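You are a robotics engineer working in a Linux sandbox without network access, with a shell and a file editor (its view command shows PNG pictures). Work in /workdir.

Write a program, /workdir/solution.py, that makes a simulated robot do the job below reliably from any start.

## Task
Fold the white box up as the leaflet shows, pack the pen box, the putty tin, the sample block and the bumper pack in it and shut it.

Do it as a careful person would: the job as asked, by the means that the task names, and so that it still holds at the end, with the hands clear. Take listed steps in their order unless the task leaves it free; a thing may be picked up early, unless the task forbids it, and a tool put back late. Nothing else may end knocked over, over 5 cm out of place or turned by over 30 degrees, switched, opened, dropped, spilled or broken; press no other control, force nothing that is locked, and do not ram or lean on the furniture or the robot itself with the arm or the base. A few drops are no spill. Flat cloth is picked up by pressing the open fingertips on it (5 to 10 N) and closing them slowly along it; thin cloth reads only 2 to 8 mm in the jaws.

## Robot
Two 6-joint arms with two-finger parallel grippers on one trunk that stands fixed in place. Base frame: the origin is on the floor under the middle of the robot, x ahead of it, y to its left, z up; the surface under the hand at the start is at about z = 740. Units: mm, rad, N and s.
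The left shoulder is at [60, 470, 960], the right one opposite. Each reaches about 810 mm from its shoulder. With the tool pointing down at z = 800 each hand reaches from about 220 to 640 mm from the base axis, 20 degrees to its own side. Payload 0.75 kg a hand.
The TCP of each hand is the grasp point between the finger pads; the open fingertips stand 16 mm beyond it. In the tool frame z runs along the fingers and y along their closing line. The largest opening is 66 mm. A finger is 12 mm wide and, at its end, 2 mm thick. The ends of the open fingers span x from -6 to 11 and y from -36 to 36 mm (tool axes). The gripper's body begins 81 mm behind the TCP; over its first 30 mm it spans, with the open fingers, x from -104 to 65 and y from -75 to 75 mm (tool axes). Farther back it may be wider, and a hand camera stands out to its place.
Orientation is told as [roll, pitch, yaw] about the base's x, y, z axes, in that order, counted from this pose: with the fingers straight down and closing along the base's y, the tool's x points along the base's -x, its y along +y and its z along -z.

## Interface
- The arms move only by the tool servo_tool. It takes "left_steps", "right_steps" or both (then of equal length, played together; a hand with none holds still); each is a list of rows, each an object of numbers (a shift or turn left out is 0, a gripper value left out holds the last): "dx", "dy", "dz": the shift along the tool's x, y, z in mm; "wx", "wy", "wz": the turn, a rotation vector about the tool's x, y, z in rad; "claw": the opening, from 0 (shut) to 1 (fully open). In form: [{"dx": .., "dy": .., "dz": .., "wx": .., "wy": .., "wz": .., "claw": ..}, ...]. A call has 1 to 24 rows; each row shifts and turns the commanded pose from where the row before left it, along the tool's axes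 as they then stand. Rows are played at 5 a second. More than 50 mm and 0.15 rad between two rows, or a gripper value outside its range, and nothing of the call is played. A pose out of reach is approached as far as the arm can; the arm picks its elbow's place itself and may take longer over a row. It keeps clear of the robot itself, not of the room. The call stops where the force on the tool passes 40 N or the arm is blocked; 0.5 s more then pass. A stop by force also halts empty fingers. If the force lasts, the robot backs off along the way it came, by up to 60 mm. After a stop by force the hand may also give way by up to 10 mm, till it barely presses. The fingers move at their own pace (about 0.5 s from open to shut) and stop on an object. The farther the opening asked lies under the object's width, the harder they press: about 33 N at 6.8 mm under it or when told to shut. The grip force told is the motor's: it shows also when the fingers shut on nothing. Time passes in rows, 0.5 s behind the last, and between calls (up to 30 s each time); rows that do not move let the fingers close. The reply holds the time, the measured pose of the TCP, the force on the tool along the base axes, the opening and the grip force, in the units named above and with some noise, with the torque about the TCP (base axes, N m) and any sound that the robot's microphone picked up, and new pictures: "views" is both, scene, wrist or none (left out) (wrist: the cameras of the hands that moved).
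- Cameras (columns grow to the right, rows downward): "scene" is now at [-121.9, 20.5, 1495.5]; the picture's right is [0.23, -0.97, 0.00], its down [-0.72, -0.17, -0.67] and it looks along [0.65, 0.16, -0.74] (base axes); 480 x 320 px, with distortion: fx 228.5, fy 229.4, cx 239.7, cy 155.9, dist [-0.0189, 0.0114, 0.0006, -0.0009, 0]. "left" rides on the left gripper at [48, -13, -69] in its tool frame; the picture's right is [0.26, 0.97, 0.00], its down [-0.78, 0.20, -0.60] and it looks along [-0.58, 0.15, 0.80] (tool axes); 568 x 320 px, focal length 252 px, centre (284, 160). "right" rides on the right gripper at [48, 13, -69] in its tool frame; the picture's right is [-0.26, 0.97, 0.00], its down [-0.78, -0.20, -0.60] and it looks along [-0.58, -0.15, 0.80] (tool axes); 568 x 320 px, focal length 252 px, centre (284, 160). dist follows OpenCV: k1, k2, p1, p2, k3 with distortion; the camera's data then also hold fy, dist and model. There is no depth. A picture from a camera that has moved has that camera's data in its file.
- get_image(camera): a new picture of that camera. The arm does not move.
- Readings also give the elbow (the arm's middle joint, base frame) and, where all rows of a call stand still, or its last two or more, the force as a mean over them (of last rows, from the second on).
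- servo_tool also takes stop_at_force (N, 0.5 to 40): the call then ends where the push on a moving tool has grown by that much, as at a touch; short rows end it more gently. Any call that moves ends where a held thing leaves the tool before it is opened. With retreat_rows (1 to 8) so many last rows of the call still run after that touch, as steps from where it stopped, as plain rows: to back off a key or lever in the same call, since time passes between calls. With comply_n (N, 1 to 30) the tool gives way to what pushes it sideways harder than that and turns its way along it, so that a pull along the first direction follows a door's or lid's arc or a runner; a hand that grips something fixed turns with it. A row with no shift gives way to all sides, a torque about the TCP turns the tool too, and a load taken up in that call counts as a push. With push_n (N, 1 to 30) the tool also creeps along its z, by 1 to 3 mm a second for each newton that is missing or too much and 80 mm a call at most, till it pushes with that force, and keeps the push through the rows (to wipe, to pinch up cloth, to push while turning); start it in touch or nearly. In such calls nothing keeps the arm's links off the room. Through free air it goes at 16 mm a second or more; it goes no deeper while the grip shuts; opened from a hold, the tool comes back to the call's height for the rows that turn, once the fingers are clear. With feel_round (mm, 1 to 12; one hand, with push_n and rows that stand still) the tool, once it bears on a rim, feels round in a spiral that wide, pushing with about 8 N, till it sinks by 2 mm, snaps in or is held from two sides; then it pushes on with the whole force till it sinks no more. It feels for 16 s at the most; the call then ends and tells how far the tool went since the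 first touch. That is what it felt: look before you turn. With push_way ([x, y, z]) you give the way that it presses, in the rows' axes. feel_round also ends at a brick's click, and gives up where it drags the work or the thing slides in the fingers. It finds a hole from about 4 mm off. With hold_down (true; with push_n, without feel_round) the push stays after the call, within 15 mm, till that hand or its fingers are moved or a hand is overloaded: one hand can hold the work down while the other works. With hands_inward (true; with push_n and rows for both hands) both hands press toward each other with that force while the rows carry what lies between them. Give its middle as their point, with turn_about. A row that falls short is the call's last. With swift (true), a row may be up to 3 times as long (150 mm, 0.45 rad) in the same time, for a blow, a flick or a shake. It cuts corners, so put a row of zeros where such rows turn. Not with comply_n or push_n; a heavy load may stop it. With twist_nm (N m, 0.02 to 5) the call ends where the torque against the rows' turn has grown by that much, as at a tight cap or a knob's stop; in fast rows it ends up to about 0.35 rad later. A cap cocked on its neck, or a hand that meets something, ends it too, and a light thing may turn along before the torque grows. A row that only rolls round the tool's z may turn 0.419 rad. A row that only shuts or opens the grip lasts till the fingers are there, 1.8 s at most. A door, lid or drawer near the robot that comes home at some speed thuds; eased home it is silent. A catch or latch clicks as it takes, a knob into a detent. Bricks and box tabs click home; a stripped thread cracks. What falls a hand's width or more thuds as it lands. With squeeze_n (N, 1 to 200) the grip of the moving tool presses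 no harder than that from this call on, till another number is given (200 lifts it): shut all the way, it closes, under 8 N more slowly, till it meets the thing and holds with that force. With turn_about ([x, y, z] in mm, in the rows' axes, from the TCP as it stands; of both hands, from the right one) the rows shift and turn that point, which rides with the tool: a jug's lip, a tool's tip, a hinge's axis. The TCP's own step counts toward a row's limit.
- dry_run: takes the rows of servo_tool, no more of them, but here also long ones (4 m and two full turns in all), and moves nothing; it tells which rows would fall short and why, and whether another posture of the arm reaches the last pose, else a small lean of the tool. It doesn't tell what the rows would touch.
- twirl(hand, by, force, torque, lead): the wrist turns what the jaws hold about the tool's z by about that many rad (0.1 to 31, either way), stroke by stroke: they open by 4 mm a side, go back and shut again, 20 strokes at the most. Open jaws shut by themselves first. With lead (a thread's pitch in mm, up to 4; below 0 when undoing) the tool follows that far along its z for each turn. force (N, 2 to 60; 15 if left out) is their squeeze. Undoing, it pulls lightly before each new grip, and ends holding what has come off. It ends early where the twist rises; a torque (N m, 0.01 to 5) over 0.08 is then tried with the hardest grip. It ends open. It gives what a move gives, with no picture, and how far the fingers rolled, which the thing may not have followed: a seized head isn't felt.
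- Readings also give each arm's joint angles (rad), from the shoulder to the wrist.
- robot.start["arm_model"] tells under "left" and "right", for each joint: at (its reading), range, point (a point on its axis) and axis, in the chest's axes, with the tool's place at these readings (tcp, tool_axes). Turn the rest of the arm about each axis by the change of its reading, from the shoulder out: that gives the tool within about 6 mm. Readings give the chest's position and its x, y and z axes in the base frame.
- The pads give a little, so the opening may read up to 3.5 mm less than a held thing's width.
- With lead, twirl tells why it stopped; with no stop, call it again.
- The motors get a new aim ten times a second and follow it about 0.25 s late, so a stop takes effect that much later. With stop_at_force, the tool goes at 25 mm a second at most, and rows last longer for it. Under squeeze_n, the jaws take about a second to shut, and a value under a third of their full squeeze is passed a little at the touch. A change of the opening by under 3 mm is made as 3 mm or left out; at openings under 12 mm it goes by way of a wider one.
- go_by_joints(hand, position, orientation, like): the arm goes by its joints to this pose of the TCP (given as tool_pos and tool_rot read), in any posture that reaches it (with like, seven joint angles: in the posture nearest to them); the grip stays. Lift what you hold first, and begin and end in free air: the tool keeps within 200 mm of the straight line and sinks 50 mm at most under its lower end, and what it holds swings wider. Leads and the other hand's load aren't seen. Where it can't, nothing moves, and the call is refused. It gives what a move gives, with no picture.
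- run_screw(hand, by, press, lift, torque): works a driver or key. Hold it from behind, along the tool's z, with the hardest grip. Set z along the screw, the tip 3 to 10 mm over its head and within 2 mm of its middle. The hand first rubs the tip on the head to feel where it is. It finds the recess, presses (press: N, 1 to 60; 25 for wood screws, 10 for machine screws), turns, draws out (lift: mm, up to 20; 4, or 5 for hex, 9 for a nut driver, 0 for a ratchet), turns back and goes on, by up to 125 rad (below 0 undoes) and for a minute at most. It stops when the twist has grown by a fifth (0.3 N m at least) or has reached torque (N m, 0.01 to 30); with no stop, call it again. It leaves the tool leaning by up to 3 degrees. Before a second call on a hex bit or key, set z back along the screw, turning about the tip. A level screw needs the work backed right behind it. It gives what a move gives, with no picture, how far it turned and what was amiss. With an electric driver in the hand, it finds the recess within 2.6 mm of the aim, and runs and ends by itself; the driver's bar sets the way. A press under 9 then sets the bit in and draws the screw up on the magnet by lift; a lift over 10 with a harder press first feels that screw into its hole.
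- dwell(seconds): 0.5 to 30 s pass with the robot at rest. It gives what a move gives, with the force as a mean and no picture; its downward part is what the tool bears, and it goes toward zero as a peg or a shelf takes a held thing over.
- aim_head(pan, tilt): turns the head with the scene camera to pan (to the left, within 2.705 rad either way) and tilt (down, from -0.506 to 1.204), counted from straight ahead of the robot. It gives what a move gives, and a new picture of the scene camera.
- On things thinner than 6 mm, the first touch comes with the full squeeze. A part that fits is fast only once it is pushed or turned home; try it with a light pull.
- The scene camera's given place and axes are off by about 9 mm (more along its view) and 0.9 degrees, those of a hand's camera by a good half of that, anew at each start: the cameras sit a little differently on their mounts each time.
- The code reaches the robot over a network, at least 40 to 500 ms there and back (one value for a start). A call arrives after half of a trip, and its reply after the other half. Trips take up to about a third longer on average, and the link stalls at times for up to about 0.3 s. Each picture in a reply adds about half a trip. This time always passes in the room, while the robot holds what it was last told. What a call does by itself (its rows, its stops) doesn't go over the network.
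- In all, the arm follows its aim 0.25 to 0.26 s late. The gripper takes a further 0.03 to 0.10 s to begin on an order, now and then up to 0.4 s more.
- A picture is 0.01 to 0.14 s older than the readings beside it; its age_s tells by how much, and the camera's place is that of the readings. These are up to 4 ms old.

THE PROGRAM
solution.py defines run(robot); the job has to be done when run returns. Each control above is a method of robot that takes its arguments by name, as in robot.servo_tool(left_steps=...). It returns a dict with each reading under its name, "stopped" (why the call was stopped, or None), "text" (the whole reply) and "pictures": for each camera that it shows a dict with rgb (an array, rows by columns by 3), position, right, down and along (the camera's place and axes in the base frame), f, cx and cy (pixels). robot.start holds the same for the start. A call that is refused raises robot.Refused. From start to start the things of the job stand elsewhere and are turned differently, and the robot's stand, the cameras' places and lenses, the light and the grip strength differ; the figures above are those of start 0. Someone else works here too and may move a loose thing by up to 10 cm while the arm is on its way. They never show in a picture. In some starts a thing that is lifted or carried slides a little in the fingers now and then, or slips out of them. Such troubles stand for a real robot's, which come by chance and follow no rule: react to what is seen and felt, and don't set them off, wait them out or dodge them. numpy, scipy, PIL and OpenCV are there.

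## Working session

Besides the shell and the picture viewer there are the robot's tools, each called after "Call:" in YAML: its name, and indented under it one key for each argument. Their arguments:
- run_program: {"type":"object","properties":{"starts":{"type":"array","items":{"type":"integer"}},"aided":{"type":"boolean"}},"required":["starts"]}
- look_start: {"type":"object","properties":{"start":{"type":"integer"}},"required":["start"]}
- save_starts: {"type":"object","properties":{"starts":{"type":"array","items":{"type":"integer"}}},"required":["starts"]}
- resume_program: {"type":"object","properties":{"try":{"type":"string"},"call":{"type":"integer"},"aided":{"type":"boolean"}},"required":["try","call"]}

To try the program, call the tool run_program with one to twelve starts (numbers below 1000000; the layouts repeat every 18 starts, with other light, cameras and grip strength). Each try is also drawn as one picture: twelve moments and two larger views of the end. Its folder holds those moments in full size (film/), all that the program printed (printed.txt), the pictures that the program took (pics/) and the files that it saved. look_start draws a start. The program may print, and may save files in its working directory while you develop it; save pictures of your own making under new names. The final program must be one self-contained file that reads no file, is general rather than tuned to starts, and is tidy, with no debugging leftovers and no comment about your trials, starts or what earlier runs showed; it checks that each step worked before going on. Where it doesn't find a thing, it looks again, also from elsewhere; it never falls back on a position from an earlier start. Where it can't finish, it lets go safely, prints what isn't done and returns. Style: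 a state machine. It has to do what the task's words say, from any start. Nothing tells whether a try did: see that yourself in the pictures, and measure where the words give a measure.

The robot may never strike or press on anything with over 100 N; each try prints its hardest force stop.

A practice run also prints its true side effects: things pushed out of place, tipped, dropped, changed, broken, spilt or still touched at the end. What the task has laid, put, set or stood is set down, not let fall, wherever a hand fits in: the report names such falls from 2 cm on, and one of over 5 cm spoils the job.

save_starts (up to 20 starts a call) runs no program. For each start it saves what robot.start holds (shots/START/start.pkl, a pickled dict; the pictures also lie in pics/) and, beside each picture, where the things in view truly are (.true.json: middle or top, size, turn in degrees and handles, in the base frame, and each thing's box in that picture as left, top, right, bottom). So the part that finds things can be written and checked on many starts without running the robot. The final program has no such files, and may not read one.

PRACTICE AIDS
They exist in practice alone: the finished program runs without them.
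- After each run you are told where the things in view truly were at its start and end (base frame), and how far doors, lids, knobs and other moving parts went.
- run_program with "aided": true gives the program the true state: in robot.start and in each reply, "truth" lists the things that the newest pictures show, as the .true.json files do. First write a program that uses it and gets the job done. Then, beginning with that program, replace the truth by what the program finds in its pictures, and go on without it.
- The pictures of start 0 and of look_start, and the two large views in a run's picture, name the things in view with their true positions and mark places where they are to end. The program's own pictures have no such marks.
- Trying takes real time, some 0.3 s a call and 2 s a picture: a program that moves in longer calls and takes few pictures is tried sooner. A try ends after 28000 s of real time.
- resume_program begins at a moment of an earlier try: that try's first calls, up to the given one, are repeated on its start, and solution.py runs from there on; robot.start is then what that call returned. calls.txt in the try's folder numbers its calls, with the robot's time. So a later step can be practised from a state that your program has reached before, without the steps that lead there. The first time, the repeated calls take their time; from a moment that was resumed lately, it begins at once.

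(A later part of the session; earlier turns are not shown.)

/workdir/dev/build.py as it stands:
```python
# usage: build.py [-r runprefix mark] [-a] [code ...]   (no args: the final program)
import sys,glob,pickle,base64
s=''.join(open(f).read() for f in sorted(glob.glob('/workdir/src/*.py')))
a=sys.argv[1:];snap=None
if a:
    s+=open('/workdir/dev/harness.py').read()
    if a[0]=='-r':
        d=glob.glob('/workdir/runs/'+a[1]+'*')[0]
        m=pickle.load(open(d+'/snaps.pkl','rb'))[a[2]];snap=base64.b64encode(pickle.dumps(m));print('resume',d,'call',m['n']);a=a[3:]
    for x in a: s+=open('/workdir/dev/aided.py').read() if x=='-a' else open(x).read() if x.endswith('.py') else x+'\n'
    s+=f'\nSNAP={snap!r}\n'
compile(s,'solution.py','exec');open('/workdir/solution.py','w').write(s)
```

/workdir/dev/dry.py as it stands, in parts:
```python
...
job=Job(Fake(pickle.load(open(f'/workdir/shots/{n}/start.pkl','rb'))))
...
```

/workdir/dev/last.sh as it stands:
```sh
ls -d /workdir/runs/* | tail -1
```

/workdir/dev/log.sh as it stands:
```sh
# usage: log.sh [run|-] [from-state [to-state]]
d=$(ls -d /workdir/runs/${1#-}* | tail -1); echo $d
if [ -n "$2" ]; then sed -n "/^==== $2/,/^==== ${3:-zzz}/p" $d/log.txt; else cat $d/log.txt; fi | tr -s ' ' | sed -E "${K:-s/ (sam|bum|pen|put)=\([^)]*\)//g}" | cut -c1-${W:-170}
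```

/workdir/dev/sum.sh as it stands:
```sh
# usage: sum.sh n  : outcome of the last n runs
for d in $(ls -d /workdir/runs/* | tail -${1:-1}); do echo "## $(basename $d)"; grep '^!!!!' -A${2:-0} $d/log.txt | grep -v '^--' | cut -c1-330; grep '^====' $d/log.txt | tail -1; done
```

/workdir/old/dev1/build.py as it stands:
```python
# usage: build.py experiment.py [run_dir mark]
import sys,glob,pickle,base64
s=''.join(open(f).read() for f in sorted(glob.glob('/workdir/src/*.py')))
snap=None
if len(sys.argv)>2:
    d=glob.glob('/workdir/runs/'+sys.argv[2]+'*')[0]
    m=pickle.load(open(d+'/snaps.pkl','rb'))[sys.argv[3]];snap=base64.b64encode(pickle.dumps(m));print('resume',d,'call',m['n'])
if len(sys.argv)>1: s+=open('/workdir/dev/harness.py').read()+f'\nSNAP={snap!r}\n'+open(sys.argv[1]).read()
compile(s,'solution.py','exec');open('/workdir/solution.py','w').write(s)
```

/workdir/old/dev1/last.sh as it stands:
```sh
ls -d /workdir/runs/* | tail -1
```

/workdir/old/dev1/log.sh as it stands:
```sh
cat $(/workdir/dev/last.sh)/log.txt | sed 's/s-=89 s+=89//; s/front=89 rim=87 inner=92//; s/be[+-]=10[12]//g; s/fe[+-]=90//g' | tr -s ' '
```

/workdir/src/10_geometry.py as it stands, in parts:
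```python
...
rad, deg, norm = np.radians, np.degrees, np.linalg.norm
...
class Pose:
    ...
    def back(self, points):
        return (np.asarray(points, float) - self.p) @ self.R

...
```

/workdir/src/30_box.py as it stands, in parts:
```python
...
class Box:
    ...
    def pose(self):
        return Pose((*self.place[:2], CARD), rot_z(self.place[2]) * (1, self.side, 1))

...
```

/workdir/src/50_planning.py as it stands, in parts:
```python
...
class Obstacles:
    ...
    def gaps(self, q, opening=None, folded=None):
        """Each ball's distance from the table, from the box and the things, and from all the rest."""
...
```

Call:
resume_program:
  try: "100_start26"
  call: 471
  aided: true

```text
start 26: the program ran to its end; ended at 1156 s after 144 calls; force stops 0; side effects: none; picture: runs/101_start26/film.png
truly, at the start (base frame, mm): white box middle [387.0, -92.0, 741.0], turned 2.0 degrees; pen box middle [407.0, 398.0, 750.0], turned -27.0 degrees; white box inside top [387.0, -90.0, 743.0], turned 2.0 degrees; putty tin middle [562.0, 312.0, 750.0], turned 101.0 degrees; sample block middle [476.0, -541.0, 749.0], turned 115.0 degrees; bumper pack middle [444.0, -418.0, 750.0], turned 6.0 degrees; white box left back ear middle [266.0, 25.0, 741.0], turned to 0.0 degrees (shut 90.0, open 0.0); white box inner wall middle [393.0, -268.0, 741.0], turned to 0.0 degrees (shut 90.0, open 0.0); white box wall top middle [392.0, -241.0, 741.0], turned to -0.0 degrees (shut 90.0, open 0.0); white box left lid wing middle [272.0, 145.0, 741.0], turned to 0.0 degrees (shut 90.0, open 0.0); white box back wall middle [382.0, 29.0, 741.0], turned to -0.0 degrees (shut 90.0, open 0.0); white box right front ear middle [507.0,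 -210.0, 741.0], turned to -0.0 degrees (shut 90.0, open 0.0); white box front wall middle [391.0, -213.0, 741.0], turned to -0.0 degrees (shut 90.0, open 0.0); white box lid middle [378.0, 145.0, 741.0], turned to 0.0 degrees (shut 90.0, open 0.0); white box left side middle [271.0, -96.0, 741.0], turned to 0.0 degrees (shut 90.0, open 0.0); white box left front ear middle [275.0, -218.0, 741.0], turned to -0.0 degrees (shut 90.0, open 0.0)
truly, at the end (base frame, mm): white box middle [400.0, -12.0, 741.0], turned 1.0 degrees; pen box middle [403.0, 47.0, 753.0], turned 0.0 degrees; white box inside top [400.0, -10.0, 743.0], turned 1.0 degrees; putty tin middle [407.0, 2.0, 753.0], turned -10.0 degrees; sample block middle [361.0, -52.0, 752.0], turned -179.0 degrees; bumper pack middle [443.0, -50.0, 753.0], turned 1.0 degrees; white box left back ear middle [334.0, 78.0, 766.0], turned to 94.3 degrees (shut 90.0, open 0.0); white box right back ear middle [463.0, 77.0, 766.0], turned to 101.0 degrees (shut 90.0, open 0.0); white box back wall middle [398.0, 108.0, 748.0], turned to 16.2 degrees (shut 90.0, open 0.0); white box lid middle [396.0, 205.0, 810.0], turned to 20.9 degrees (shut 90.0, open 0.0); white box left side middle [308.0, -14.0, 766.0], turned to 89.3 degrees (shut 90.0, open 0.0); white box right side middle [492.0, -11.0, 766.0], turned to 89.3 degrees (shut 90.0, open 0.0); white box left lid wing middle [310.0, 194.0, 828.0], turned to 92.5 degrees (shut 90.0, open 0.0); white box right lid wing middle [481.0, 197.0, 828.0], turned to 97.7 degrees (shut 90.0, open 0.0); white box wall top middle [401.0, -106.0, 790.0], turned to 91.7 degrees (shut 90.0, open 0.0); white box inner wall middle [401.0, -102.0, 766.0], turned to 87.5 degrees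 (shut 90.0, open 0.0)
truly, parts that move: white box left back ear turns from 90 (shut) to 0 (open) degrees: 0 at the start, -0.3 to 161.6 on the way, 94.3 at the end; white box inner wall turns from 90 (shut) to 0 (open) degrees: 0 at the start, 0 to 108.7 on the way, 87.5 at the end; white box wall top turns from 90 (shut) to 0 (open) degrees: -0 at the start, -0.1 to 104.6 on the way, 91.7 at the end; white box left lid wing turns from 90 (shut) to 0 (open) degrees: 0 at the start, -0.1 to 157.8 on the way, 92.5 at the end; white box back wall turns from 90 (shut) to 0 (open) degrees: -0 at the start, -1.3 to 16.8 on the way, 16.2 at the end; white box right front ear turns from 90 (shut) to 0 (open) degrees: -0 at the start, -0 to 122.7 on the way, 89.6 at the end; white box front wall turns from 90 (shut) to 0 (open) degrees: -0 at the start, -0 to 90.5 on the way, 89.4 at the end; white box lid turns from 90 (shut) to 0 (open) degrees: 0 at the start, -0.1 to 56.2 on the way, 20.9 at the end
```

```bash
cd /workdir; K=s/x/x/ bash dev/log.sh - | grep -E "see|best|!!!|STOP|look|heard|====" | cut -c1-200
```

```text
 look s89 e0.3,-2.4,-0.2 
 see sam [-3.3 -0.5]
 see sam near [-1.9 -8.4]
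 see sam [-0. -1.2]
 see bum [ 0.7 -3. ]
 see bum near [-4.7 -2. ]
 508 R9 37,-38,35 e-5,0,14 F-2,-3,0 o8 g0 STOP stopped in row 7 (right hand): the held thing left the tool; the commanded pose is no bum=(441,-43,753,y1,t0)
!!!! pack 508 Slipped('stopped in row 7 (right hand): the held thing left the tool; the commanded pose is now the measured one') ['pack:2119', 'carry:2024', 'follow:383']
 look s195 e0.6,-0.6,-0.1 inner:95/88
 look s86 e0.5,-1.6,-0.1 
 see bum None
 see bum [ 0.3 -3.4]
 see bum near [-1.1 -1.5]
 see bum [ 0.6 -1.2]
 see pen [2.7 0.8]
 see pen near [0.7 1. ]
 see pen [ 0.5 -1.6]
 see put [ 2.1 -1.4]
 see put near [ 2.9 -1.1]
 576 L17 198,309,86 e198,293,-3 F0,0,0 o19 g0 STOP stopped in row 3 (left hand): the held thing left the tool; the commanded pose is now put=(595,367,750,y80,t0)
!!!! pack 576 Slipped('stopped in row 3 (left hand): the held thing left the tool; the commanded pose is now the measured one') ['pack:2119', 'carry:2023', 'travel:1171']
 look s202 e1.4,-0.8,-0.1 inner:97/88
 look s84 e0.5,-2.1,-0.3 
 see put [ 3. -0.8]
 see put near [ 2.8 -0.5]
 see put [ 0.8 -0.9]
==== stand_lid call 615 t 1156 ns=89 fs=89 nfe=90 ffe=90 nbe=94 fbe=101 nw=92 fw=98 front=89 rim=92 inner=88 back=16 lid=21 flap=59 B=(400,-12,y1,t0)
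```

```bash
cd /workdir; export OMP_NUM_THREADS=1; sed -n 30,80p dev/dry.py; timeout 300 python3 dev/dry.py 14 420 -15 2>&1 | tail -25 | cut -c1-200
```

```text
_b=Job.best
def b2(self,arm,stroke,*c):
    try: o=_b(self,arm,stroke,*c)
    except Trouble:
        for o in list(itertools.product(*c))[:2]: print(o);why(self,arm,stroke(*o))
        raise
    e=self.obstacles(arm).ease(stroke(*o))
    if e<.9 or V: print('  ',arm.name[0],getattr(stroke,'func',stroke).__qualname__.replace('.<locals>',''),o,round(e,2))
    if e<.4 and V: why(self,arm,stroke(*o))
    return o
Job.best=b2;V=os.environ.get('V')
Job.view=lambda s,a=None:None;track=lambda v,b,c,*a,**k:b
def require(c,m,*a,**k):
    if not c and "room" in m: raise Trouble(m)
Job.find_blank=Job.find_things=lambda s,*a:None;Job.still_there=lambda *a:True
def _la(self,arm,name): self.travel(arm,viewpoint(arm,self.things[name].pose.p,self.obstacles(arm),220));return self.things[name]
Job.look_at=_la
job=Job(Fake(pickle.load(open(f'/workdir/shots/{n}/start.pkl','rb'))))
for a in job.arms: a.q=a.drive=posture(a.name,REST[a.name]);a.told=REST[a.name]
b=truth['white box'];side=1 if abs(b['yaw'])<90 else -1;job.box=Box((*b['centre'][:2],wrap(rad(b['yaw'])+(side<0)*np.pi)),side)
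job.things={k:Thing(k,Pose(truth[k]['centre'],rot_z(rad(truth[k]['yaw'])))) for k in SIZES}
X,Y=map(float,sys.argv[2:4]) if len(sys.argv)>3 else (420,-20)
job.leaflet=Pose(({9:632,12:620,16:640}.get(n,655),0,TABLE));job.station=vec(X,Y*side,0);job.rig.call('x');state=clear_table
print('shift',first_place(job.box)-job.box.place)
import time;t0=time.time()
while state:
    if V: print(state.__name__,round(T[0]),T[1],round(time.time()-t0))
    state=state(job)
print('done',T,time.time()-t0)
shift [-24.  53.   0.]
Traceback (most recent call last):
  File "/workdir/dev/dry.py", line 57, in <module>
    state=state(job)
  File "/tmp/dry_src.py", line 2089, in clear_table
    job.rest(carry(job, name, min(free, key=lambda place: norm(place.pose.p - thing.pose.p))))
             ~~~~~^^^^^^^^^^^^^^^^^^^^^^^^^^^^^^^^^^^^^^^^^^^^^^^^^^^^^^^^^^^^^^^^^^^^^^^^^^^
  File "/tmp/dry_src.py", line 2010, in carry
    seen = find_thing(job.view(arm), name, job.floor(thing.pose.p), near=thing)
  File "/tmp/dry_src.py", line 935, in find_thing
    colour, model = tint(view, name), lying(name, 0, 0, 0, floor)
                    ~~~~^^^^^^^^^^^^
  File "/tmp/dry_src.py", line 864, in tint
    logs = np.log(view.smooth + 8)
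                  ^^^^^^^^^^^
AttributeError: 'NoneType' object has no attribute 'smooth'
```

```bash
cd /workdir; export OMP_NUM_THREADS=1; sed -i 's/track=lambda v,b,c,\*a,\*\*k:b/track=lambda v,b,c,*a,**k:(99,b);find_thing=lambda *a,near:near/' dev/dry.py; (for n in 14 15 16 17 0; do echo L$n; timeout 200 python3 dev/dry.py $n 412 -15 2>&1 | tail -12 | cut -c1-200; done > /tmp/d1.txt &  for n in 11 13 1 10 12; do echo L$n; timeout 200 python3 dev/dry.py $n 412 -15 2>&1 | tail -12 | cut -c1-200; done > /tmp/d2.txt; wait); cat /tmp/d1.txt /tmp/d2.txt | grep -v -E " 0\.[6-9][0-9]*$"
```

```text
L14
shift [-24.  53.   0.]
   r roll_front.raising (-1,) 0.52
   l roll_front.poking.<lambda> (50, -30, -45) 0.35
   r hold.stroke (45, 30) 0.51
done [1063.4000000000017, 455] 13.573807954788208
L15
shift [-12.  57.   0.]
   r roll_front.raising (-1,) 0.52
   l roll_front.poking.<lambda> (50, -30, -45) 0.35
   r hold.stroke (45, 30) 0.51
done [1032.6000000000008, 441] 16.861936807632446
L16
shift [26. 30.  0.]
   r tipping (36, 0, 1) 0.34
   r roll_front.raising (-1,) 0.52
   l roll_front.poking.<lambda> (50, -30, -45) 0.35
   r hold.stroke (45, 30) 0.51
   l twist.stroke (-1, 15) 0.53
done [1056.600000000001, 453] 12.000972747802734
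L17
shift [ 0. 65.  0.]
   r roll_front.raising (-1,) 0.52
   l roll_front.poking.<lambda> (50, -30, -45) 0.35
   r hold.stroke (45, 30) 0.51
done [1038.800000000001, 442] 12.426612854003906
L0
    state=state(job)
  File "/tmp/dry_src.py", line 2119, in pack
    arm = carry(job, name, slot_for(job, name))
  File "/tmp/dry_src.py", line 2023, in carry
    job.travel(arm, posture(arm.name, put.pose.shifted(80 * UP)), 0.0)
    ~~~~~~~~~~^^^^^^^^^^^^^^^^^^^^^^^^^^^^^^^^^^^^^^^^^^^^^^^^^^^^^^^^
  File "/tmp/dry_src.py", line 1171, in travel
    self.rig.play(arm, [(via, SLACK, opening) for via in self.obstacles(arm, opening).route(q) + [q]])
                                                         ~~~~~~~~~~~~~~~~~~~~~~~~~~~~~~~~~~^^^
  File "/tmp/dry_src.py", line 1074, in route
    raise Trouble(f"no clear way for the {arm.name} arm")
Trouble: no clear way for the left arm
L11
    state=state(job)
  File "/tmp/dry_src.py", line 2119, in pack
    arm = carry(job, name, slot_for(job, name))
  File "/tmp/dry_src.py", line 2023, in carry
    job.travel(arm, posture(arm.name, put.pose.shifted(80 * UP)), 0.0)
    ~~~~~~~~~~^^^^^^^^^^^^^^^^^^^^^^^^^^^^^^^^^^^^^^^^^^^^^^^^^^^^^^^^
  File "/tmp/dry_src.py", line 1171, in travel
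    self.rig.play(arm, [(via, SLACK, opening) for via in self.obstacles(arm, opening).route(q) + [q]])
                                                         ~~~~~~~~~~~~~~~~~~~~~~~~~~~~~~~~~~^^^
  File "/tmp/dry_src.py", line 1074, in route
    raise Trouble(f"no clear way for the {arm.name} arm")
Trouble: no clear way for the left arm
L13
    state=state(job)
  File "/tmp/dry_src.py", line 2119, in pack
    arm = carry(job, name, slot_for(job, name))
  File "/tmp/dry_src.py", line 2023, in carry
    job.travel(arm, posture(arm.name, put.pose.shifted(80 * UP)), 0.0)
    ~~~~~~~~~~^^^^^^^^^^^^^^^^^^^^^^^^^^^^^^^^^^^^^^^^^^^^^^^^^^^^^^^^
  File "/tmp/dry_src.py", line 1171, in travel
    self.rig.play(arm, [(via, SLACK, opening) for via in self.obstacles(arm, opening).route(q) + [q]])
                                                         ~~~~~~~~~~~~~~~~~~~~~~~~~~~~~~~~~~^^^
  File "/tmp/dry_src.py", line 1074, in route
    raise Trouble(f"no clear way for the {arm.name} arm")
Trouble: no clear way for the left arm
L1
shift [  0. -16.   0.]
   l roll_front.raising (-1,) 0.52
   r roll_front.poking.<lambda> (50, -30, -45) 0.35
   l hold.stroke (45, 30) 0.51
done [1001.4000000000009, 431] 10.387015581130981
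L10
    state=state(job)
  File "/tmp/dry_src.py", line 2119, in pack
    arm = carry(job, name, slot_for(job, name))
  File "/tmp/dry_src.py", line 2023, in carry
    job.travel(arm, posture(arm.name, put.pose.shifted(80 * UP)), 0.0)
    ~~~~~~~~~~^^^^^^^^^^^^^^^^^^^^^^^^^^^^^^^^^^^^^^^^^^^^^^^^^^^^^^^^
  File "/tmp/dry_src.py", line 1171, in travel
    self.rig.play(arm, [(via, SLACK, opening) for via in self.obstacles(arm, opening).route(q) + [q]])
                                                         ~~~~~~~~~~~~~~~~~~~~~~~~~~~~~~~~~~^^^
  File "/tmp/dry_src.py", line 1074, in route
    raise Trouble(f"no clear way for the {arm.name} arm")
Trouble: no clear way for the left arm
L12
    state=state(job)
  File "/tmp/dry_src.py", line 2119, in pack
    arm = carry(job, name, slot_for(job, name))
  File "/tmp/dry_src.py", line 2023, in carry
    job.travel(arm, posture(arm.name, put.pose.shifted(80 * UP)), 0.0)
    ~~~~~~~~~~^^^^^^^^^^^^^^^^^^^^^^^^^^^^^^^^^^^^^^^^^^^^^^^^^^^^^^^^
  File "/tmp/dry_src.py", line 1171, in travel
    self.rig.play(arm, [(via, SLACK, opening) for via in self.obstacles(arm, opening).route(q) + [q]])
                                                         ~~~~~~~~~~~~~~~~~~~~~~~~~~~~~~~~~~^^^
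  File "/tmp/dry_src.py", line 1074, in route
    raise Trouble(f"no clear way for the {arm.name} arm")
Trouble: no clear way for the left arm
```

```bash
cd /workdir; export OMP_NUM_THREADS=1; python3 - <<'E' 2>&1 | tail -30
import sys
sys.argv=['x','13','412','-15']
try: exec(open('/workdir/dev/dry.py').read())
except Exception as e:
    tb=e.__traceback__
    while tb.tb_next: tb=tb.tb_next
    L=tb.tb_frame.f_locals;o=L['self'];a=o.arm
    print(a.load.name,L['ends'],deg(L['start']),deg(L['goal']),len(L['outs']),len(L['ins']),job.box.angles)
    for q in (L['start'],L['goal']): print([(g.min().round(),g.argmin()) for g in o.gaps(q)])
    print({n:job.box.pose().back(t.pose.p) for n,t in job.things.items()})
E
```

```text
shift [-42.  27.   0.]
   r roll_front.raising (-1,) 0.52
   l roll_front.poking.<lambda> (50, -30, -45) 0.35
   r hold.stroke (45, 30) 0.51
   l fold_ear.stroke ((20, 15),) 0.9
   l twist.stroke (-1, 25) 0.87
   l press_over.stroke (35, -1) 0.7
pen box [(array([473.5, 470. , 815.8]), 35.99999999997783), (array([398.5,  45. , 838.8]), 3.5442338265510216)] [ -0.   53.2  62.1  -0.  106.7  -0. ] [ 64.3  37.2  88.7 -54.4  47.9 -79.8] 135 0 {'base': 0, 'front': 89.4, 'rim': 87.4, 'inner': 92, 'back': 26.0, 'lid': 12.0, 'flap': 61.60000000000001, 'far side': 88, 'far front ear': 90, 'far back ear': 94, 'far wing': 88, 'near side': 88, 'near front ear': 90, 'near back ear': 94, 'near wing': 88}
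[(56.0, 25), (61.0, 25), (181.0, 10)]
[(79.0, 25), (40.0, 25), (4.0, 14)]
{'putty tin': array([-32. , 565. ,   8.8]), 'sample block': array([-34. , -38. ,  11.3]), 'bumper pack': array([ 42. , -38. ,  11.8])}
```

```bash
cd /workdir; export OMP_NUM_THREADS=1; sed -i 's/^def _la(self,arm,name): /def _la(self,arm,name): self.rest(self.other(arm));/' dev/dry.py; for n in 0 11 13 10 12; do echo L$n $(timeout 200 python3 dev/dry.py $n 412 -15 2>&1 | tail -1 | cut -c1-200); done; python3 dev/build.py "DEV.tries=4"
```

```text
L0 done [1000.4000000000009, 429] 9.294755697250366
L11 done [987.8000000000009, 425] 7.040939092636108
L13 done [1037.6000000000013, 442] 7.053712844848633
L10 done [1047.0000000000011, 446] 7.209555149078369
L12 done [1046.600000000001, 452] 8.220890522003174
```

Call:
run_program:
  starts: [28,29,31,32,33,34,35,36]
  aided: true

```text
start 28: the program ran to its end; ended at 1455 s after 763 calls; force stops 0; side effects: none; picture: runs/102_start28/film.png
truly, at the start (base frame, mm): white box middle [485.0, -51.0, 741.0], turned 17.0 degrees; pen box middle [684.0, 188.0, 750.0], turned 162.0 degrees; white box inside top [484.0, -50.0, 743.0], turned 17.0 degrees; putty tin middle [561.0, 341.0, 750.0], turned -129.0 degrees; sample block middle [414.0, -346.0, 749.0], turned -85.0 degrees; bumper pack middle [577.0, -469.0, 750.0], turned -149.0 degrees; white box left front ear middle [409.0, -202.0, 741.0], turned to -0.0 degrees (shut 90.0, open 0.0); white box left side middle [373.0, -85.0, 741.0], turned to 0.0 degrees (shut 90.0, open 0.0); white box front wall middle [520.0, -167.0, 741.0], turned to -0.0 degrees (shut 90.0, open 0.0); white box wall top middle [528.0, -194.0, 741.0], turned to -0.0 degrees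 (shut 90.0, open 0.0); white box inner wall middle [536.0, -220.0, 741.0], turned to 0.0 degrees (shut 90.0, open 0.0); white box left lid wing middle [313.0, 148.0, 741.0], turned to 0.0 degrees (shut 90.0, open 0.0); white box left back ear middle [339.0, 31.0, 741.0], turned to 0.0 degrees (shut 90.0, open 0.0); white box lid middle [416.0, 176.0, 741.0], turned to 0.0 degrees (shut 90.0, open 0.0); white box back wall middle [449.0, 65.0, 741.0], turned to -0.0 degrees (shut 90.0, open 0.0); white box right front ear middle [631.0, -135.0, 741.0], turned to -0.0 degrees (shut 90.0, open 0.0)
truly, at the end (base frame, mm): white box wall top middle [402.0, -107.0, 790.0], turned to 91.1 degrees (shut 90.0, open 0.0)
truly, parts that move: white box left front ear turns from 90 (shut) to 0 (open) degrees: -0 at the start, -0.2 to 123.9 on the way, 89.6 at the end; white box left side turns from 90 (shut) to 0 (open) degrees: 0 at the start, 0 to 120.8 on the way, 89.4 at the end; white box front wall turns from 90 (shut) to 0 (open) degrees: -0 at the start, -0 to 90.6 on the way, 89.4 at the end; white box wall top turns from 90 (shut) to 0 (open) degrees: -0 at the start, -0 to 106 on the way, 91.1 at the end; white box inner wall turns from 90 (shut) to 0 (open) degrees: 0 at the start, 0 to 109.2 on the way, 88.1 at the end; white box left lid wing turns from 90 (shut) to 0 (open) degrees: 0 at the start, 0 to 158.5 on the way, 92.6 at the end; white box left back ear turns from 90 (shut) to 0 (open) degrees: 0 at the start, -0.4 to 169.2 on the way, 90 at the end; white box lid turns from 90 (shut) to 0 (open) degrees: 0 at the start, -0.4 to 93.2 on the way, 93.2 at the end

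start 29: the program ran to its end; ended at 1182 s after 597 calls; force stops 0; side effects: none; picture: runs/102_start29/film.png
truly, at the start (base frame, mm): white box middle [441.0, -53.0, 741.0], turned 27.0 degrees; pen box middle [580.0, 274.0, 750.0], turned -33.0 degrees; white box inside top [440.0, -52.0, 743.0], turned 27.0 degrees; putty tin middle [577.0, 374.0, 750.0], turned 126.0 degrees; sample block middle [507.0, -399.0, 749.0], turned -165.0 degrees; bumper pack middle [349.0, -353.0, 750.0], turned 42.0 degrees; white box lid middle [333.0, 158.0, 741.0], turned to -0.0 degrees (shut 90.0, open 0.0); white box back wall middle [386.0, 54.0, 741.0], turned to -0.0 degrees (shut 90.0, open 0.0); white box left lid wing middle [237.0, 112.0, 741.0], turned to 0.0 degrees (shut 90.0, open 0.0); white box left back ear middle [283.0, 1.0, 741.0], turned to 0.0 degrees (shut 90.0, open 0.0); white box right lid wing middle [426.0, 209.0, 741.0], turned to 0.0 degrees (shut 90.0, open 0.0); white box lid flap middle [282.0, 257.0, 741.0], turned to 0.0 degrees (shut 90.0, open 0.0); white box right back ear middle [489.0, 107.0, 741.0], turned to 0.0 degrees (shut 90.0, open 0.0); white box left front ear middle [393.0, -215.0, 741.0], turned to -0.0 degrees (shut 90.0, open 0.0); white box left side middle [338.0, -106.0, 741.0], turned to 0.0 degrees (shut 90.0, open 0.0); white box front wall middle [496.0, -161.0, 741.0], turned to -0.0 degrees (shut 90.0, open 0.0)
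truly, at the end (base frame, mm): white box wall top middle [413.0, -111.0, 790.0], turned to 90.7 degrees (shut 90.0, open 0.0)
truly, parts that move: white box lid turns from 90 (shut) to 0 (open) degrees: -0 at the start, -0.1 to 93.3 on the way, 93.3 at the end; white box back wall turns from 90 (shut) to 0 (open) degrees: -0 at the start, -1.3 to 91 on the way, 87.9 at the end; white box left lid wing turns from 90 (shut) to 0 (open) degrees: 0 at the start, 0 to 159.8 on the way, 93.5 at the end; white box left back ear turns from 90 (shut) to 0 (open) degrees: 0 at the start, -0.4 to 172 on the way, 90.1 at the end; white box right lid wing turns from 90 (shut) to 0 (open) degrees: 0 at the start, 0 to 164.9 on the way, 96.8 at the end; white box lid flap turns from 90 (shut) to 0 (open) degrees: 0 at the start, -0.2 to 119.5 on the way, 86.5 at the end; white box right back ear turns from 90 (shut) to 0 (open) degrees: 0 at the start, 0 to 172 on the way, 90 at the end; white box left front ear turns from 90 (shut) to 0 (open) degrees: -0 at the start, -0.2 to 129.9 on the way, 89.6 at the end

start 31: the program ran to its end; ended at 507 s after 256 calls; force stops 0; side effects: none; picture: runs/102_start31/film.png
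truly, at the start (base frame, mm): white box middle [512.0, -27.0, 741.0], turned 0.0 degrees; pen box middle [464.0, 468.0, 750.0], turned 90.0 degrees; white box inside top [512.0, -25.0, 743.0], turned 0.0 degrees; putty tin middle [306.0, 292.0, 750.0], turned -92.0 degrees; sample block middle [514.0, -333.0, 749.0], turned 109.0 degrees; bumper pack middle [314.0, -377.0, 750.0], turned 151.0 degrees; white box left lid wing middle [406.0, 214.0, 741.0], turned to 0.0 degrees (shut 90.0, open 0.0); white box left back ear middle [396.0, 94.0, 741.0], turned to 0.0 degrees (shut 90.0, open 0.0); white box lid middle [512.0, 210.0, 741.0], turned to 0.0 degrees (shut 90.0, open 0.0); white box back wall middle [512.0, 94.0, 741.0], turned to -0.0 degrees (shut 90.0, open 0.0); white box left side middle [396.0, -27.0, 741.0], turned to 0.0 degrees (shut 90.0, open 0.0); white box lid flap middle [512.0, 322.0, 741.0], turned to 0.0 degrees (shut 90.0, open 0.0); white box right lid wing middle [618.0, 213.0, 741.0], turned to 0.0 degrees (shut 90.0, open 0.0); white box right back ear middle [628.0, 94.0, 741.0], turned to 0.0 degrees (shut 90.0, open 0.0); white box left front ear middle [395.0, -149.0, 741.0], turned to -0.0 degrees (shut 90.0, open 0.0); white box right side middle [628.0, -27.0, 741.0], turned to 0.0 degrees (shut 90.0, open 0.0)
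truly, at the end (base frame, mm): white box middle [512.0, -27.0, 741.0], turned 0.0 degrees; pen box middle [458.0, 473.0, 750.0], turned -180.0 degrees; white box inside top [512.0, -25.0, 743.0], turned 0.0 degrees; putty tin middle [306.0, 224.0, 750.0], turned -91.0 degrees; sample block middle [514.0, -333.0, 749.0], turned 109.0 degrees; bumper pack middle [314.0, -377.0, 750.0], turned 151.0 degrees; white box left lid wing middle [406.0, 214.0, 741.0], turned to 0.0 degrees (shut 90.0, open 0.0); white box left back ear middle [396.0, 94.0, 741.0], turned to 0.0 degrees (shut 90.0, open 0.0); white box lid middle [512.0, 210.0, 741.0], turned to 0.0 degrees (shut 90.0, open 0.0); white box back wall middle [512.0, 94.0, 741.0], turned to -0.0 degrees (shut 90.0, open 0.0); white box left side middle [396.0, -27.0, 741.0], turned to 0.0 degrees (shut 90.0, open 0.0); white box lid flap middle [512.0, 322.0, 741.0], turned to 0.0 degrees (shut 90.0, open 0.0); white box right lid wing middle [618.0, 213.0, 741.0], turned to 0.0 degrees (shut 90.0, open 0.0); white box right back ear middle [628.0, 94.0, 741.0], turned to 0.0 degrees (shut 90.0, open 0.0); white box left front ear middle [395.0, -149.0, 741.0], turned to -0.0 degrees (shut 90.0, open 0.0); white box right side middle [628.0, -27.0, 741.0], turned to 0.0 degrees (shut 90.0, open 0.0)
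truly, parts that move: white box left lid wing turns from 90 (shut) to 0 (open) degrees: 0 at the start, 0 to 0 on the way, 0 at the end; white box left back ear turns from 90 (shut) to 0 (open) degrees: 0 at the start, 0 to 0 on the way, 0 at the end; white box lid turns from 90 (shut) to 0 (open) degrees: 0 at the start, 0 to 0 on the way, 0 at the end; white box back wall turns from 90 (shut) to 0 (open) degrees: -0 at the start, -0 to -0 on the way, -0 at the end; white box left side turns from 90 (shut) to 0 (open) degrees: 0 at the start, 0 to 0 on the way, 0 at the end; white box lid flap turns from 90 (shut) to 0 (open) degrees: 0 at the start, 0 to 0 on the way, 0 at the end; white box right lid wing turns from 90 (shut) to 0 (open) degrees: 0 at the start, 0 to 0 on the way, 0 at the end; white box right back ear turns from 90 (shut) to 0 (open) degrees: 0 at the start, 0 to 0 on the way, 0 at the end

start 32: the program ran to its end; ended at 1177 s after 630 calls; force stops 0; side effects: none; picture: runs/102_start32/film.png
truly, at the start (base frame, mm): white box middle [494.0, -23.0, 741.0], turned 13.0 degrees; pen box middle [544.0, 324.0, 750.0], turned 145.0 degrees; white box inside top [493.0, -22.0, 743.0], turned 13.0 degrees; putty tin middle [687.0, 378.0, 750.0], turned -138.0 degrees; sample block middle [516.0, -341.0, 749.0], turned -173.0 degrees; bumper pack middle [354.0, -279.0, 750.0], turned -123.0 degrees; white box left front ear middle [408.0, -169.0, 741.0], turned to -0.0 degrees (shut 90.0, open 0.0); white box left side middle [381.0, -49.0, 741.0], turned to 0.0 degrees (shut 90.0, open 0.0); white box front wall middle [521.0, -141.0, 741.0], turned to -0.0 degrees (shut 90.0, open 0.0); white box wall top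 middle [527.0, -169.0, 741.0], turned to -0.0 degrees (shut 90.0, open 0.0); white box inner wall middle [534.0, -195.0, 741.0], turned to 0.0 degrees (shut 90.0, open 0.0); white box left back ear middle [354.0, 68.0, 741.0], turned to 0.0 degrees (shut 90.0, open 0.0); white box left lid wing middle [336.0, 187.0, 741.0], turned to 0.0 degrees (shut 90.0, open 0.0); white box back wall middle [467.0, 95.0, 741.0], turned to -0.0 degrees (shut 90.0, open 0.0); white box right front ear middle [634.0, -117.0, 741.0], turned to -0.0 degrees (shut 90.0, open 0.0); white box lid middle [441.0, 208.0, 741.0], turned to 0.0 degrees (shut 90.0, open 0.0)
truly, at the end (base frame, mm): white box wall top middle [410.0, -113.0, 791.0], turned to 90.3 degrees (shut 90.0, open 0.0)
truly, parts that move: white box left front ear turns from 90 (shut) to 0 (open) degrees: -0 at the start, -0 to 120.7 on the way, 89.6 at the end; white box left side turns from 90 (shut) to 0 (open) degrees: 0 at the start, 0 to 121.2 on the way, 89.2 at the end; white box front wall turns from 90 (shut) to 0 (open) degrees: -0 at the start, -0 to 90.5 on the way, 89.4 at the end; white box wall top turns from 90 (shut) to 0 (open) degrees: -0 at the start, -0 to 105.7 on the way, 90.3 at the end; white box inner wall turns from 90 (shut) to 0 (open) degrees: 0 at the start, 0 to 109.3 on the way, 88.9 at the end; white box left back ear turns from 90 (shut) to 0 (open) degrees: 0 at the start, -0.3 to 172 on the way, 90 at the end; white box left lid wing turns from 90 (shut) to 0 (open) degrees: 0 at the start, 0 to 158.7 on the way, 92.8 at the end; white box back wall turns from 90 (shut) to 0 (open) degrees: -0 at the start, -0.5 to 90.9 on the way, 87.8 at the end

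start 33: the program ran to its end; ended at 1439 s after 705 calls; force stops 1, the hardest at 40 N; side effects: none; picture: runs/102_start33/film.png
truly, at the start (base frame, mm): white box middle [482.0, -27.0, 741.0], turned 23.0 degrees; pen box middle [289.0, 351.0, 750.0], turned -174.0 degrees; white box inside top [481.0, -25.0, 743.0], turned 23.0 degrees; putty tin middle [436.0, 466.0, 750.0], turned -109.0 degrees; sample block middle [635.0, -281.0, 749.0], turned 114.0 degrees; bumper pack middle [411.0, -378.0, 750.0], turned 14.0 degrees; white box left lid wing middle [291.0, 154.0, 741.0], turned to 0.0 degrees (shut 90.0, open 0.0); white box lid middle [390.0, 192.0, 741.0], turned to 0.0 degrees (shut 90.0, open 0.0); white box left back ear middle [328.0, 40.0, 741.0], turned to 0.0 degrees (shut 90.0, open 0.0); white box back wall middle [435.0, 85.0, 741.0], turned to -0.0 degrees (shut 90.0, open 0.0); white box left side middle [375.0, -72.0, 741.0], turned to 0.0 degrees (shut 90.0, open 0.0); white box left front ear middle [423.0, -185.0, 741.0], turned to -0.0 degrees (shut 90.0, open 0.0); white box lid flap middle [347.0, 295.0, 741.0], turned to 0.0 degrees (shut 90.0, open 0.0); white box right lid wing middle [487.0, 236.0, 741.0], turned to 0.0 degrees (shut 90.0, open 0.0); white box right back ear middle [542.0, 130.0, 741.0], turned to 0.0 degrees (shut 90.0, open 0.0); white box front wall middle [529.0, -139.0, 741.0], turned to -0.0 degrees (shut 90.0, open 0.0)
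truly, at the end (base frame, mm): white box wall top middle [414.0, -111.0, 791.0], turned to 90.3 degrees (shut 90.0, open 0.0)
truly, parts that move: white box left lid wing turns from 90 (shut) to 0 (open) degrees: 0 at the start, 0 to 159.1 on the way, 93.4 at the end; white box lid turns from 90 (shut) to 0 (open) degrees: 0 at the start, -0.1 to 92.5 on the way, 92.5 at the end; white box left back ear turns from 90 (shut) to 0 (open) degrees: 0 at the start, -0.2 to 172 on the way, 90.1 at the end; white box back wall turns from 90 (shut) to 0 (open) degrees: -0 at the start, -1.6 to 91.1 on the way, 88.4 at the end; white box left side turns from 90 (shut) to 0 (open) degrees: 0 at the start, 0 to 122.7 on the way, 89.7 at the end; white box left front ear turns from 90 (shut) to 0 (open) degrees: -0 at the start, -0.5 to 127.1 on the way, 89.6 at the end; white box lid flap turns from 90 (shut) to 0 (open) degrees: 0 at the start, 0 to 122.2 on the way, 87.4 at the end; white box right lid wing turns from 90 (shut) to 0 (open) degrees: 0 at the start, 0 to 165.5 on the way, 97.1 at the end

start 34: the program ran to its end; ended at 234 s after 161 calls; force stops 0; side effects: none; picture: runs/102_start34/film.png
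truly, at the start (base frame, mm): white box middle [389.0, 0.0, 741.0], turned 31.0 degrees; pen box middle [522.0, 295.0, 750.0], turned -153.0 degrees; white box inside top [388.0, 2.0, 743.0], turned 31.0 degrees; putty tin middle [367.0, 456.0, 750.0], turned -143.0 degrees; sample block middle [384.0, -389.0, 749.0], turned 162.0 degrees; bumper pack middle [279.0, -236.0, 750.0], turned 111.0 degrees; white box right lid wing middle [357.0, 261.0, 741.0], turned to 0.0 degrees (shut 90.0, open 0.0); white box right back ear middle [427.0, 163.0, 741.0], turned to 0.0 degrees (shut 90.0, open 0.0); white box lid middle [267.0, 204.0, 741.0], turned to 0.0 degrees (shut 90.0, open 0.0); white box left front ear middle [352.0, -164.0, 741.0], turned to -0.0 degrees (shut 90.0, open 0.0); white box left side middle [289.0, -59.0, 741.0], turned to 0.0 degrees (shut 90.0, open 0.0); white box back wall middle [327.0, 104.0, 741.0], turned to -0.0 degrees (shut 90.0, open 0.0); white box front wall middle [451.0, -104.0, 741.0], turned to -0.0 degrees (shut 90.0, open 0.0); white box wall top middle [465.0, -128.0, 741.0], turned to -0.0 degrees (shut 90.0, open 0.0); white box inner wall middle [479.0, -151.0, 741.0], turned to 0.0 degrees (shut 90.0, open 0.0); white box lid flap middle [210.0, 300.0, 741.0], turned to 0.0 degrees (shut 90.0, open 0.0)
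truly, at the end (base frame, mm): white box middle [389.0, 0.0, 741.0], turned 31.0 degrees; pen box middle [522.0, 295.0, 750.0], turned -153.0 degrees; white box inside top [388.0, 2.0, 743.0], turned 31.0 degrees; putty tin middle [367.0, 456.0, 750.0], turned -143.0 degrees; sample block middle [384.0, -389.0, 749.0], turned 162.0 degrees; bumper pack middle [279.0, -236.0, 750.0], turned 111.0 degrees; white box left front ear middle [352.0, -164.0, 741.0], turned to -0.0 degrees (shut 90.0, open 0.0); white box left side middle [289.0, -59.0, 741.0], turned to 0.0 degrees (shut 90.0, open 0.0); white box inner wall middle [479.0, -151.0, 741.0], turned to 0.0 degrees (shut 90.0, open 0.0); white box wall top middle [465.0, -128.0, 741.0], turned to -0.0 degrees (shut 90.0, open 0.0); white box front wall middle [451.0, -104.0, 741.0], turned to -0.0 degrees (shut 90.0, open 0.0); white box left back ear middle [228.0, 44.0, 741.0], turned to 0.0 degrees (shut 90.0, open 0.0); white box lid flap middle [210.0, 300.0, 741.0], turned to 0.0 degrees (shut 90.0, open 0.0); white box right lid wing middle [357.0, 261.0, 741.0], turned to 0.0 degrees (shut 90.0, open 0.0); white box right front ear middle [551.0, -46.0, 741.0], turned to -0.0 degrees (shut 90.0, open 0.0); white box back wall middle [327.0, 104.0, 741.0], turned to -0.0 degrees (shut 90.0, open 0.0)
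truly, parts that move: white box right lid wing turns from 90 (shut) to 0 (open) degrees: 0 at the start, 0 to 0 on the way, 0 at the end; white box right back ear turns from 90 (shut) to 0 (open) degrees: 0 at the start, 0 to 0 on the way, 0 at the end; white box lid turns from 90 (shut) to 0 (open) degrees: 0 at the start, 0 to 0 on the way, 0 at the end; white box left front ear turns from 90 (shut) to 0 (open) degrees: -0 at the start, -0 to -0 on the way, -0 at the end; white box left side turns from 90 (shut) to 0 (open) degrees: 0 at the start, 0 to 0 on the way, 0 at the end; white box back wall turns from 90 (shut) to 0 (open) degrees: -0 at the start, -0 to -0 on the way, -0 at the end; white box front wall turns from 90 (shut) to 0 (open) degrees: -0 at the start, -0 to -0 on the way, -0 at the end; white box wall top turns from 90 (shut) to 0 (open) degrees: -0 at the start, -0 to -0 on the way, -0 at the end

start 35: the program ran to its end; ended at 1872 s after 877 calls; force stops 0; side effects: kit box roll is still touched; picture: runs/102_start35/film.png
truly, at the start (base frame, mm): white box middle [452.0, -35.0, 741.0], turned 23.0 degrees; pen box middle [369.0, 474.0, 750.0], turned -138.0 degrees; white box inside top [451.0, -33.0, 743.0], turned 23.0 degrees; putty tin middle [271.0, 317.0, 750.0], turned 105.0 degrees; sample block middle [528.0, -301.0, 749.0], turned 167.0 degrees; bumper pack middle [398.0, -324.0, 750.0], turned -65.0 degrees; white box left front ear middle [392.0, -193.0, 741.0], turned to -0.0 degrees (shut 90.0, open 0.0); white box left side middle [345.0, -79.0, 741.0], turned to 0.0 degrees (shut 90.0, open 0.0); white box front wall middle [499.0, -147.0, 741.0], turned to -0.0 degrees (shut 90.0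, open 0.0); white box wall top middle [509.0, -173.0, 741.0], turned to 0.0 degrees (shut 90.0, open 0.0); white box inner wall middle [520.0, -198.0, 741.0], turned to 0.0 degrees (shut 90.0, open 0.0); white box left lid wing middle [262.0, 146.0, 741.0], turned to 0.0 degrees (shut 90.0, open 0.0); white box left back ear middle [299.0, 32.0, 741.0], turned to 0.0 degrees (shut 90.0, open 0.0); white box lid middle [361.0, 184.0, 741.0], turned to 0.0 degrees (shut 90.0, open 0.0); white box back wall middle [406.0, 77.0, 741.0], turned to -0.0 degrees (shut 90.0, open 0.0); white box lid flap middle [318.0, 287.0, 741.0], turned to -0.0 degrees (shut 90.0, open 0.0)
truly, at the end (base frame, mm): white box middle [409.0, -41.0, 741.0], turned -1.0 degrees; pen box middle [432.0, 34.0, 753.0], turned 171.0 degrees; white box inside top [409.0, -39.0, 743.0], turned -1.0 degrees; putty tin middle [445.0, -70.0, 753.0], turned -179.0 degrees; sample block middle [369.0, -73.0, 752.0], turned -178.0 degrees; bumper pack middle [451.0, -23.0, 753.0], turned -1.0 degrees; white box wall top middle [407.0, -134.0, 790.0], turned to 90.9 degrees (shut 90.0, open 0.0); white box inner wall middle [407.0, -130.0, 766.0], turned to 88.2 degrees (shut 90.0, open 0.0); white box front wall middle [407.0, -137.0, 766.0], turned to 89.4 degrees (shut 90.0, open 0.0); white box back wall middle [411.0, 81.0, 742.0], turned to 1.8 degrees (shut 90.0, open 0.0); white box right back ear middle [475.0, 47.0, 766.0], turned to 98.8 degrees (shut 90.0, open 0.0); white box left back ear middle [346.0, 51.0, 766.0], turned to 95.7 degrees (shut 90.0, open 0.0); white box right side middle [501.0, -42.0, 766.0], turned to 89.3 degrees (shut 90.0, open 0.0); white box lid middle [414.0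, 191.0, 775.0], turned to 18.8 degrees (shut 90.0, open 0.0); white box left side middle [317.0, -39.0, 766.0], turned to 89.3 degrees (shut 90.0, open 0.0); white box right lid wing middle [498.0, 185.0, 794.0], turned to 97.8 degrees (shut 90.0, open 0.0)
truly, parts that move: white box left front ear turns from 90 (shut) to 0 (open) degrees: -0 at the start, -0.4 to 123.6 on the way, 89.6 at the end; white box left side turns from 90 (shut) to 0 (open) degrees: 0 at the start, 0 to 120.8 on the way, 89.3 at the end; white box front wall turns from 90 (shut) to 0 (open) degrees: -0 at the start, -0 to 90.5 on the way, 89.4 at the end; white box wall top turns from 90 (shut) to 0 (open) degrees: 0 at the start, 0 to 98.3 on the way, 90.9 at the end; white box inner wall turns from 90 (shut) to 0 (open) degrees: 0 at the start, 0 to 108 on the way, 88.2 at the end; white box left lid wing turns from 90 (shut) to 0 (open) degrees: 0 at the start, 0 to 158.5 on the way, 93 at the end; white box left back ear turns from 90 (shut) to 0 (open) degrees: 0 at the start, -0.3 to 166.3 on the way, 95.7 at the end; white box lid turns from 90 (shut) to 0 (open) degrees: 0 at the start, -0.1 to 44.7 on the way, 18.8 at the end

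start 36: the program ran to its end; ended at 1131 s after 593 calls; force stops 0; side effects: none; picture: runs/102_start36/film.png
truly, at the start (base frame, mm): white box middle [377.0, 105.0, 741.0], turned -38.0 degrees; pen box middle [486.0, 497.0, 750.0], turned 9.0 degrees; white box inside top [378.0, 106.0, 743.0], turned -38.0 degrees; putty tin middle [321.0, 490.0, 750.0], turned 25.0 degrees; sample block middle [360.0, -306.0, 749.0], turned 68.0 degrees; bumper pack middle [532.0, -278.0, 750.0], turned 167.0 degrees; white box right front ear middle [394.0, -63.0, 741.0], turned to -0.0 degrees (shut 90.0, open 0.0); white box front wall middle [303.0, 9.0, 741.0], turned to -0.0 degrees (shut 90.0, open 0.0); white box wall top middle [286.0, -13.0, 741.0], turned to -0.0 degrees (shut 90.0, open 0.0); white box inner wall middle [269.0, -35.0, 741.0], turned to 0.0 degrees (shut 90.0, open 0.0); white box right side middle [469.0, 33.0, 741.0], turned to 0.0 degrees (shut 90.0, open 0.0); white box left front ear middle [210.0, 79.0, 741.0], turned to -0.0 degrees (shut 90.0, open 0.0); white box left side middle [285.0, 176.0, 741.0], turned to 0.0 degrees (shut 90.0, open 0.0); white box left lid wing middle [441.0, 360.0, 741.0], turned to 0.0 degrees (shut 90.0, open 0.0); white box left back ear middle [360.0, 271.0, 741.0], turned to 0.0 degrees (shut 90.0, open 0.0); white box right back ear middle [543.0, 129.0, 741.0], turned to 0.0 degrees (shut 90.0, open 0.0)
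truly, at the end (base frame, mm): white box wall top middle [406.0, -114.0, 791.0], turned to 90.4 degrees (shut 90.0, open 0.0)
truly, parts that move: white box right front ear turns from 90 (shut) to 0 (open) degrees: -0 at the start, -0 to 126.1 on the way, 89.6 at the end; white box front wall turns from 90 (shut) to 0 (open) degrees: -0 at the start, -0 to 90.9 on the way, 89.4 at the end; white box wall top turns from 90 (shut) to 0 (open) degrees: -0 at the start, -0 to 102.5 on the way, 90.4 at the end; white box inner wall turns from 90 (shut) to 0 (open) degrees: 0 at the start, 0 to 108.6 on the way, 88.7 at the end; white box right side turns from 90 (shut) to 0 (open) degrees: 0 at the start, 0 to 116.3 on the way, 89.2 at the end; white box left front ear turns from 90 (shut) to 0 (open) degrees: -0 at the start, -0 to 137 on the way, 89.6 at the end; white box left side turns from 90 (shut) to 0 (open) degrees: 0 at the start, 0 to 121 on the way, 89.2 at the end; white box left lid wing turns from 90 (shut) to 0 (open) degrees: 0 at the start, 0 to 160.2 on the way, 93.7 at the end
```

```bash
cd /workdir; bash dev/sum.sh 8
```

```text
## 102_start28
!!!! raise_near_side 119 Trouble('the near side is not in the jaws') ['raise_near_side:1610', 'pinch:1360', 'require:35'] B=(477,21,y20,t1)
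!!!! roll_front 316 Trouble('the inner wall is not rolled over the ears') ['roll_front:1769', 'require:35'] ns=90 fs=90 nfe=89 ffe=89 front=82 rim=87 inner=27 B=(417,-28,y-2,t1)
!!!! pack 610 Trouble('the bumper pack is not in the jaws') ['pack:2119', 'carry:2019', 'require:35'] ns=89 fs=89 nfe=90 ffe=90 nbe=98 fbe=101 nw=93 fw=97 front=89 rim=91 inner=88 back=26 lid=5 flap=58 B=(410,-14,y-3,t0)
==== end call 763 t 1455 ns=89 fs=89 nfe=90 ffe=90 nbe=90 fbe=90 nw=93 fw=97 front=89 rim=91 inner=88 back=88 lid=93 flap=87 B=(409,-14,y-4,t0)
## 102_start29
==== end call 597 t 1182 ns=89 fs=89 nfe=90 ffe=90 nbe=90 fbe=90 nw=94 fw=97 front=89 rim=91 inner=88 back=88 lid=93 flap=86 B=(413,-18,y0,t0)
## 102_start31
!!!! clear_table 109 Trouble("the putty tin can't be got at") ['clear_table:2089', 'carry:2014'] B=(512,-27,y0,t0)
!!!! clear_table 156 Trouble("the putty tin can't be got at") ['clear_table:2089', 'carry:2014'] B=(512,-27,y0,t0)
!!!! clear_table 206 Trouble("the putty tin can't be got at") ['clear_table:2089', 'carry:2014'] B=(512,-27,y0,t0)
!!!! clear_table 253 Trouble("the putty tin can't be got at") ['clear_table:2089', 'carry:2014'] B=(512,-27,y0,t0)
==== clear_table++++ call 213 t 427 B=(512,-27,y0,t0)
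## 102_start32
==== end call 630 t 1176 ns=89 fs=89 nfe=90 ffe=90 nbe=90 fbe=90 nw=93 fw=97 front=89 rim=90 inner=89 back=88 lid=93 flap=87 B=(409,-20,y0,t0)
## 102_start33
!!!! roll_front 276 Stopped('stopped in row 1 (left hand): the force on the tool passed its limit at 40 N (the readings are from after the stop); the commanded pose is now the measured one') ['roll_front:1751', 'work:389', 'follow:383'] ns=90 fs=90 nfe=90 ffe=90 front=90 rim=97 inner=58 B=(418,-9,y1,t0)
==== end call 705 t 1439 ns=90 fs=89 nfe=90 ffe=90 nbe=90 fbe=90 nw=93 fw=97 front=89 rim=90 inner=89 back=88 lid=92 flap=87 B=(416,-18,y-1,t0)
## 102_start34
!!!! clear_table 68 Trouble("the bumper pack can't be got at") ['clear_table:2089', 'carry:2014'] B=(389,0,y31,t0)
!!!! clear_table 98 Trouble("the bumper pack can't be got at") ['clear_table:2089', 'carry:2014'] B=(389,0,y31,t0)
!!!! clear_table 128 Trouble("the bumper pack can't be got at") ['clear_table:2089', 'carry:2014'] B=(389,0,y31,t0)
!!!! clear_table 158 Trouble("the bumper pack can't be got at") ['clear_table:2089', 'carry:2014'] B=(389,0,y31,t0)
==== clear_table+++ call 135 t 204 B=(389,0,y31,t0)
## 102_start35
!!!! pack 511 Slipped('stopped in row 7 (right hand): the held thing left the tool; the commanded pose is now the measured one') ['pack:2119', 'carry:2023', 'travel:1171'] ns=89 fs=89 nfe=90 ffe=90 nbe=97 fbe=101 nw=93 fw=98 front=89 rim=91 inner=88 back=25 lid=9 flap=59 B=(400,-12,y1,t0)
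!!!! pack 559 Slipped('stopped in row 12 (left hand): the held thing left the tool; the commanded pose is now the measured one') ['pack:2119', 'carry:2023', 'travel:1171'] ns=89 fs=89 nfe=90 ffe=90 nbe=97 fbe=101 nw=93 fw=98 front=89 rim=91 inner=88 back=25 lid=9 flap=59 B=(400,-12,y1,t0)
!!!! shut_lid 667 Trouble('the box is not where it was') ['shut_lid:1933', 'look:1212', 'require:35'] ns=89 fs=89 nfe=90 ffe=90 nbe=96 fbe=101 nw=93 fw=98 front=89 rim=91 inner=88 back=73 lid=17 flap=60 B=(402,-82,y2,t0)
!!!! shut_lid 703 Trouble("the left hand doesn't get to where it is sent") ['shut_lid:1928', 'approach:1190', 'travel:1175'] ns=89 fs=89 nfe=90 ffe=90 nbe=96 fbe=101 nw=93 fw=98 front=90 rim=91 inner=88 lid=44 flap=94 B=(415,-22,y-3,t0)
!!!! inspect 766 Trouble("the lid doesn't stay shut") ['inspect:1957', 'require:35'] ns=89 fs=89 nfe=90 ffe=90 nbe=96 fbe=100 nw=93 fw=98 front=89 rim=91 inner=88 lid=20 flap=64 B=(417,-43,y-3,t0)
!!!! shut_lid 814 Trouble('the flap is not behind the front wall') ['shut_lid:1941', 'require:35'] ns=89 fs=89 nfe=90 ffe=90 nbe=96 fbe=100 nw=93 fw=98 front=89 rim=91 inner=88 lid=20 flap=64 B=(416,-66,y-2,t0)
!!!! shut_lid 874 Trouble('the flap is not behind the front wall') ['shut_lid:1941', 'require:35'] ns=89 fs=89 nfe=90 ffe=90 nbe=96 fbe=99 nw=93 fw=98 front=89 rim=91 inner=88 back=2 lid=19 flap=64 B=(409,-40,y-1,t0)
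==== shut_lid++++ call 841 t 1818 ns=89 fs=89 nfe=90 ffe=90 nbe=96 fbe=99 nw=93 fw=98 front=89 rim=91 inner=88 lid=19 flap=64 B=(411,-16,y-1,t0)
## 102_start36
==== end call 593 t 1131 ns=89 fs=89 nfe=90 ffe=90 nbe=90 fbe=90 nw=94 fw=96 front=89 rim=90 inner=89 back=88 lid=92 flap=88 B=(406,-20,y0,t0)
```

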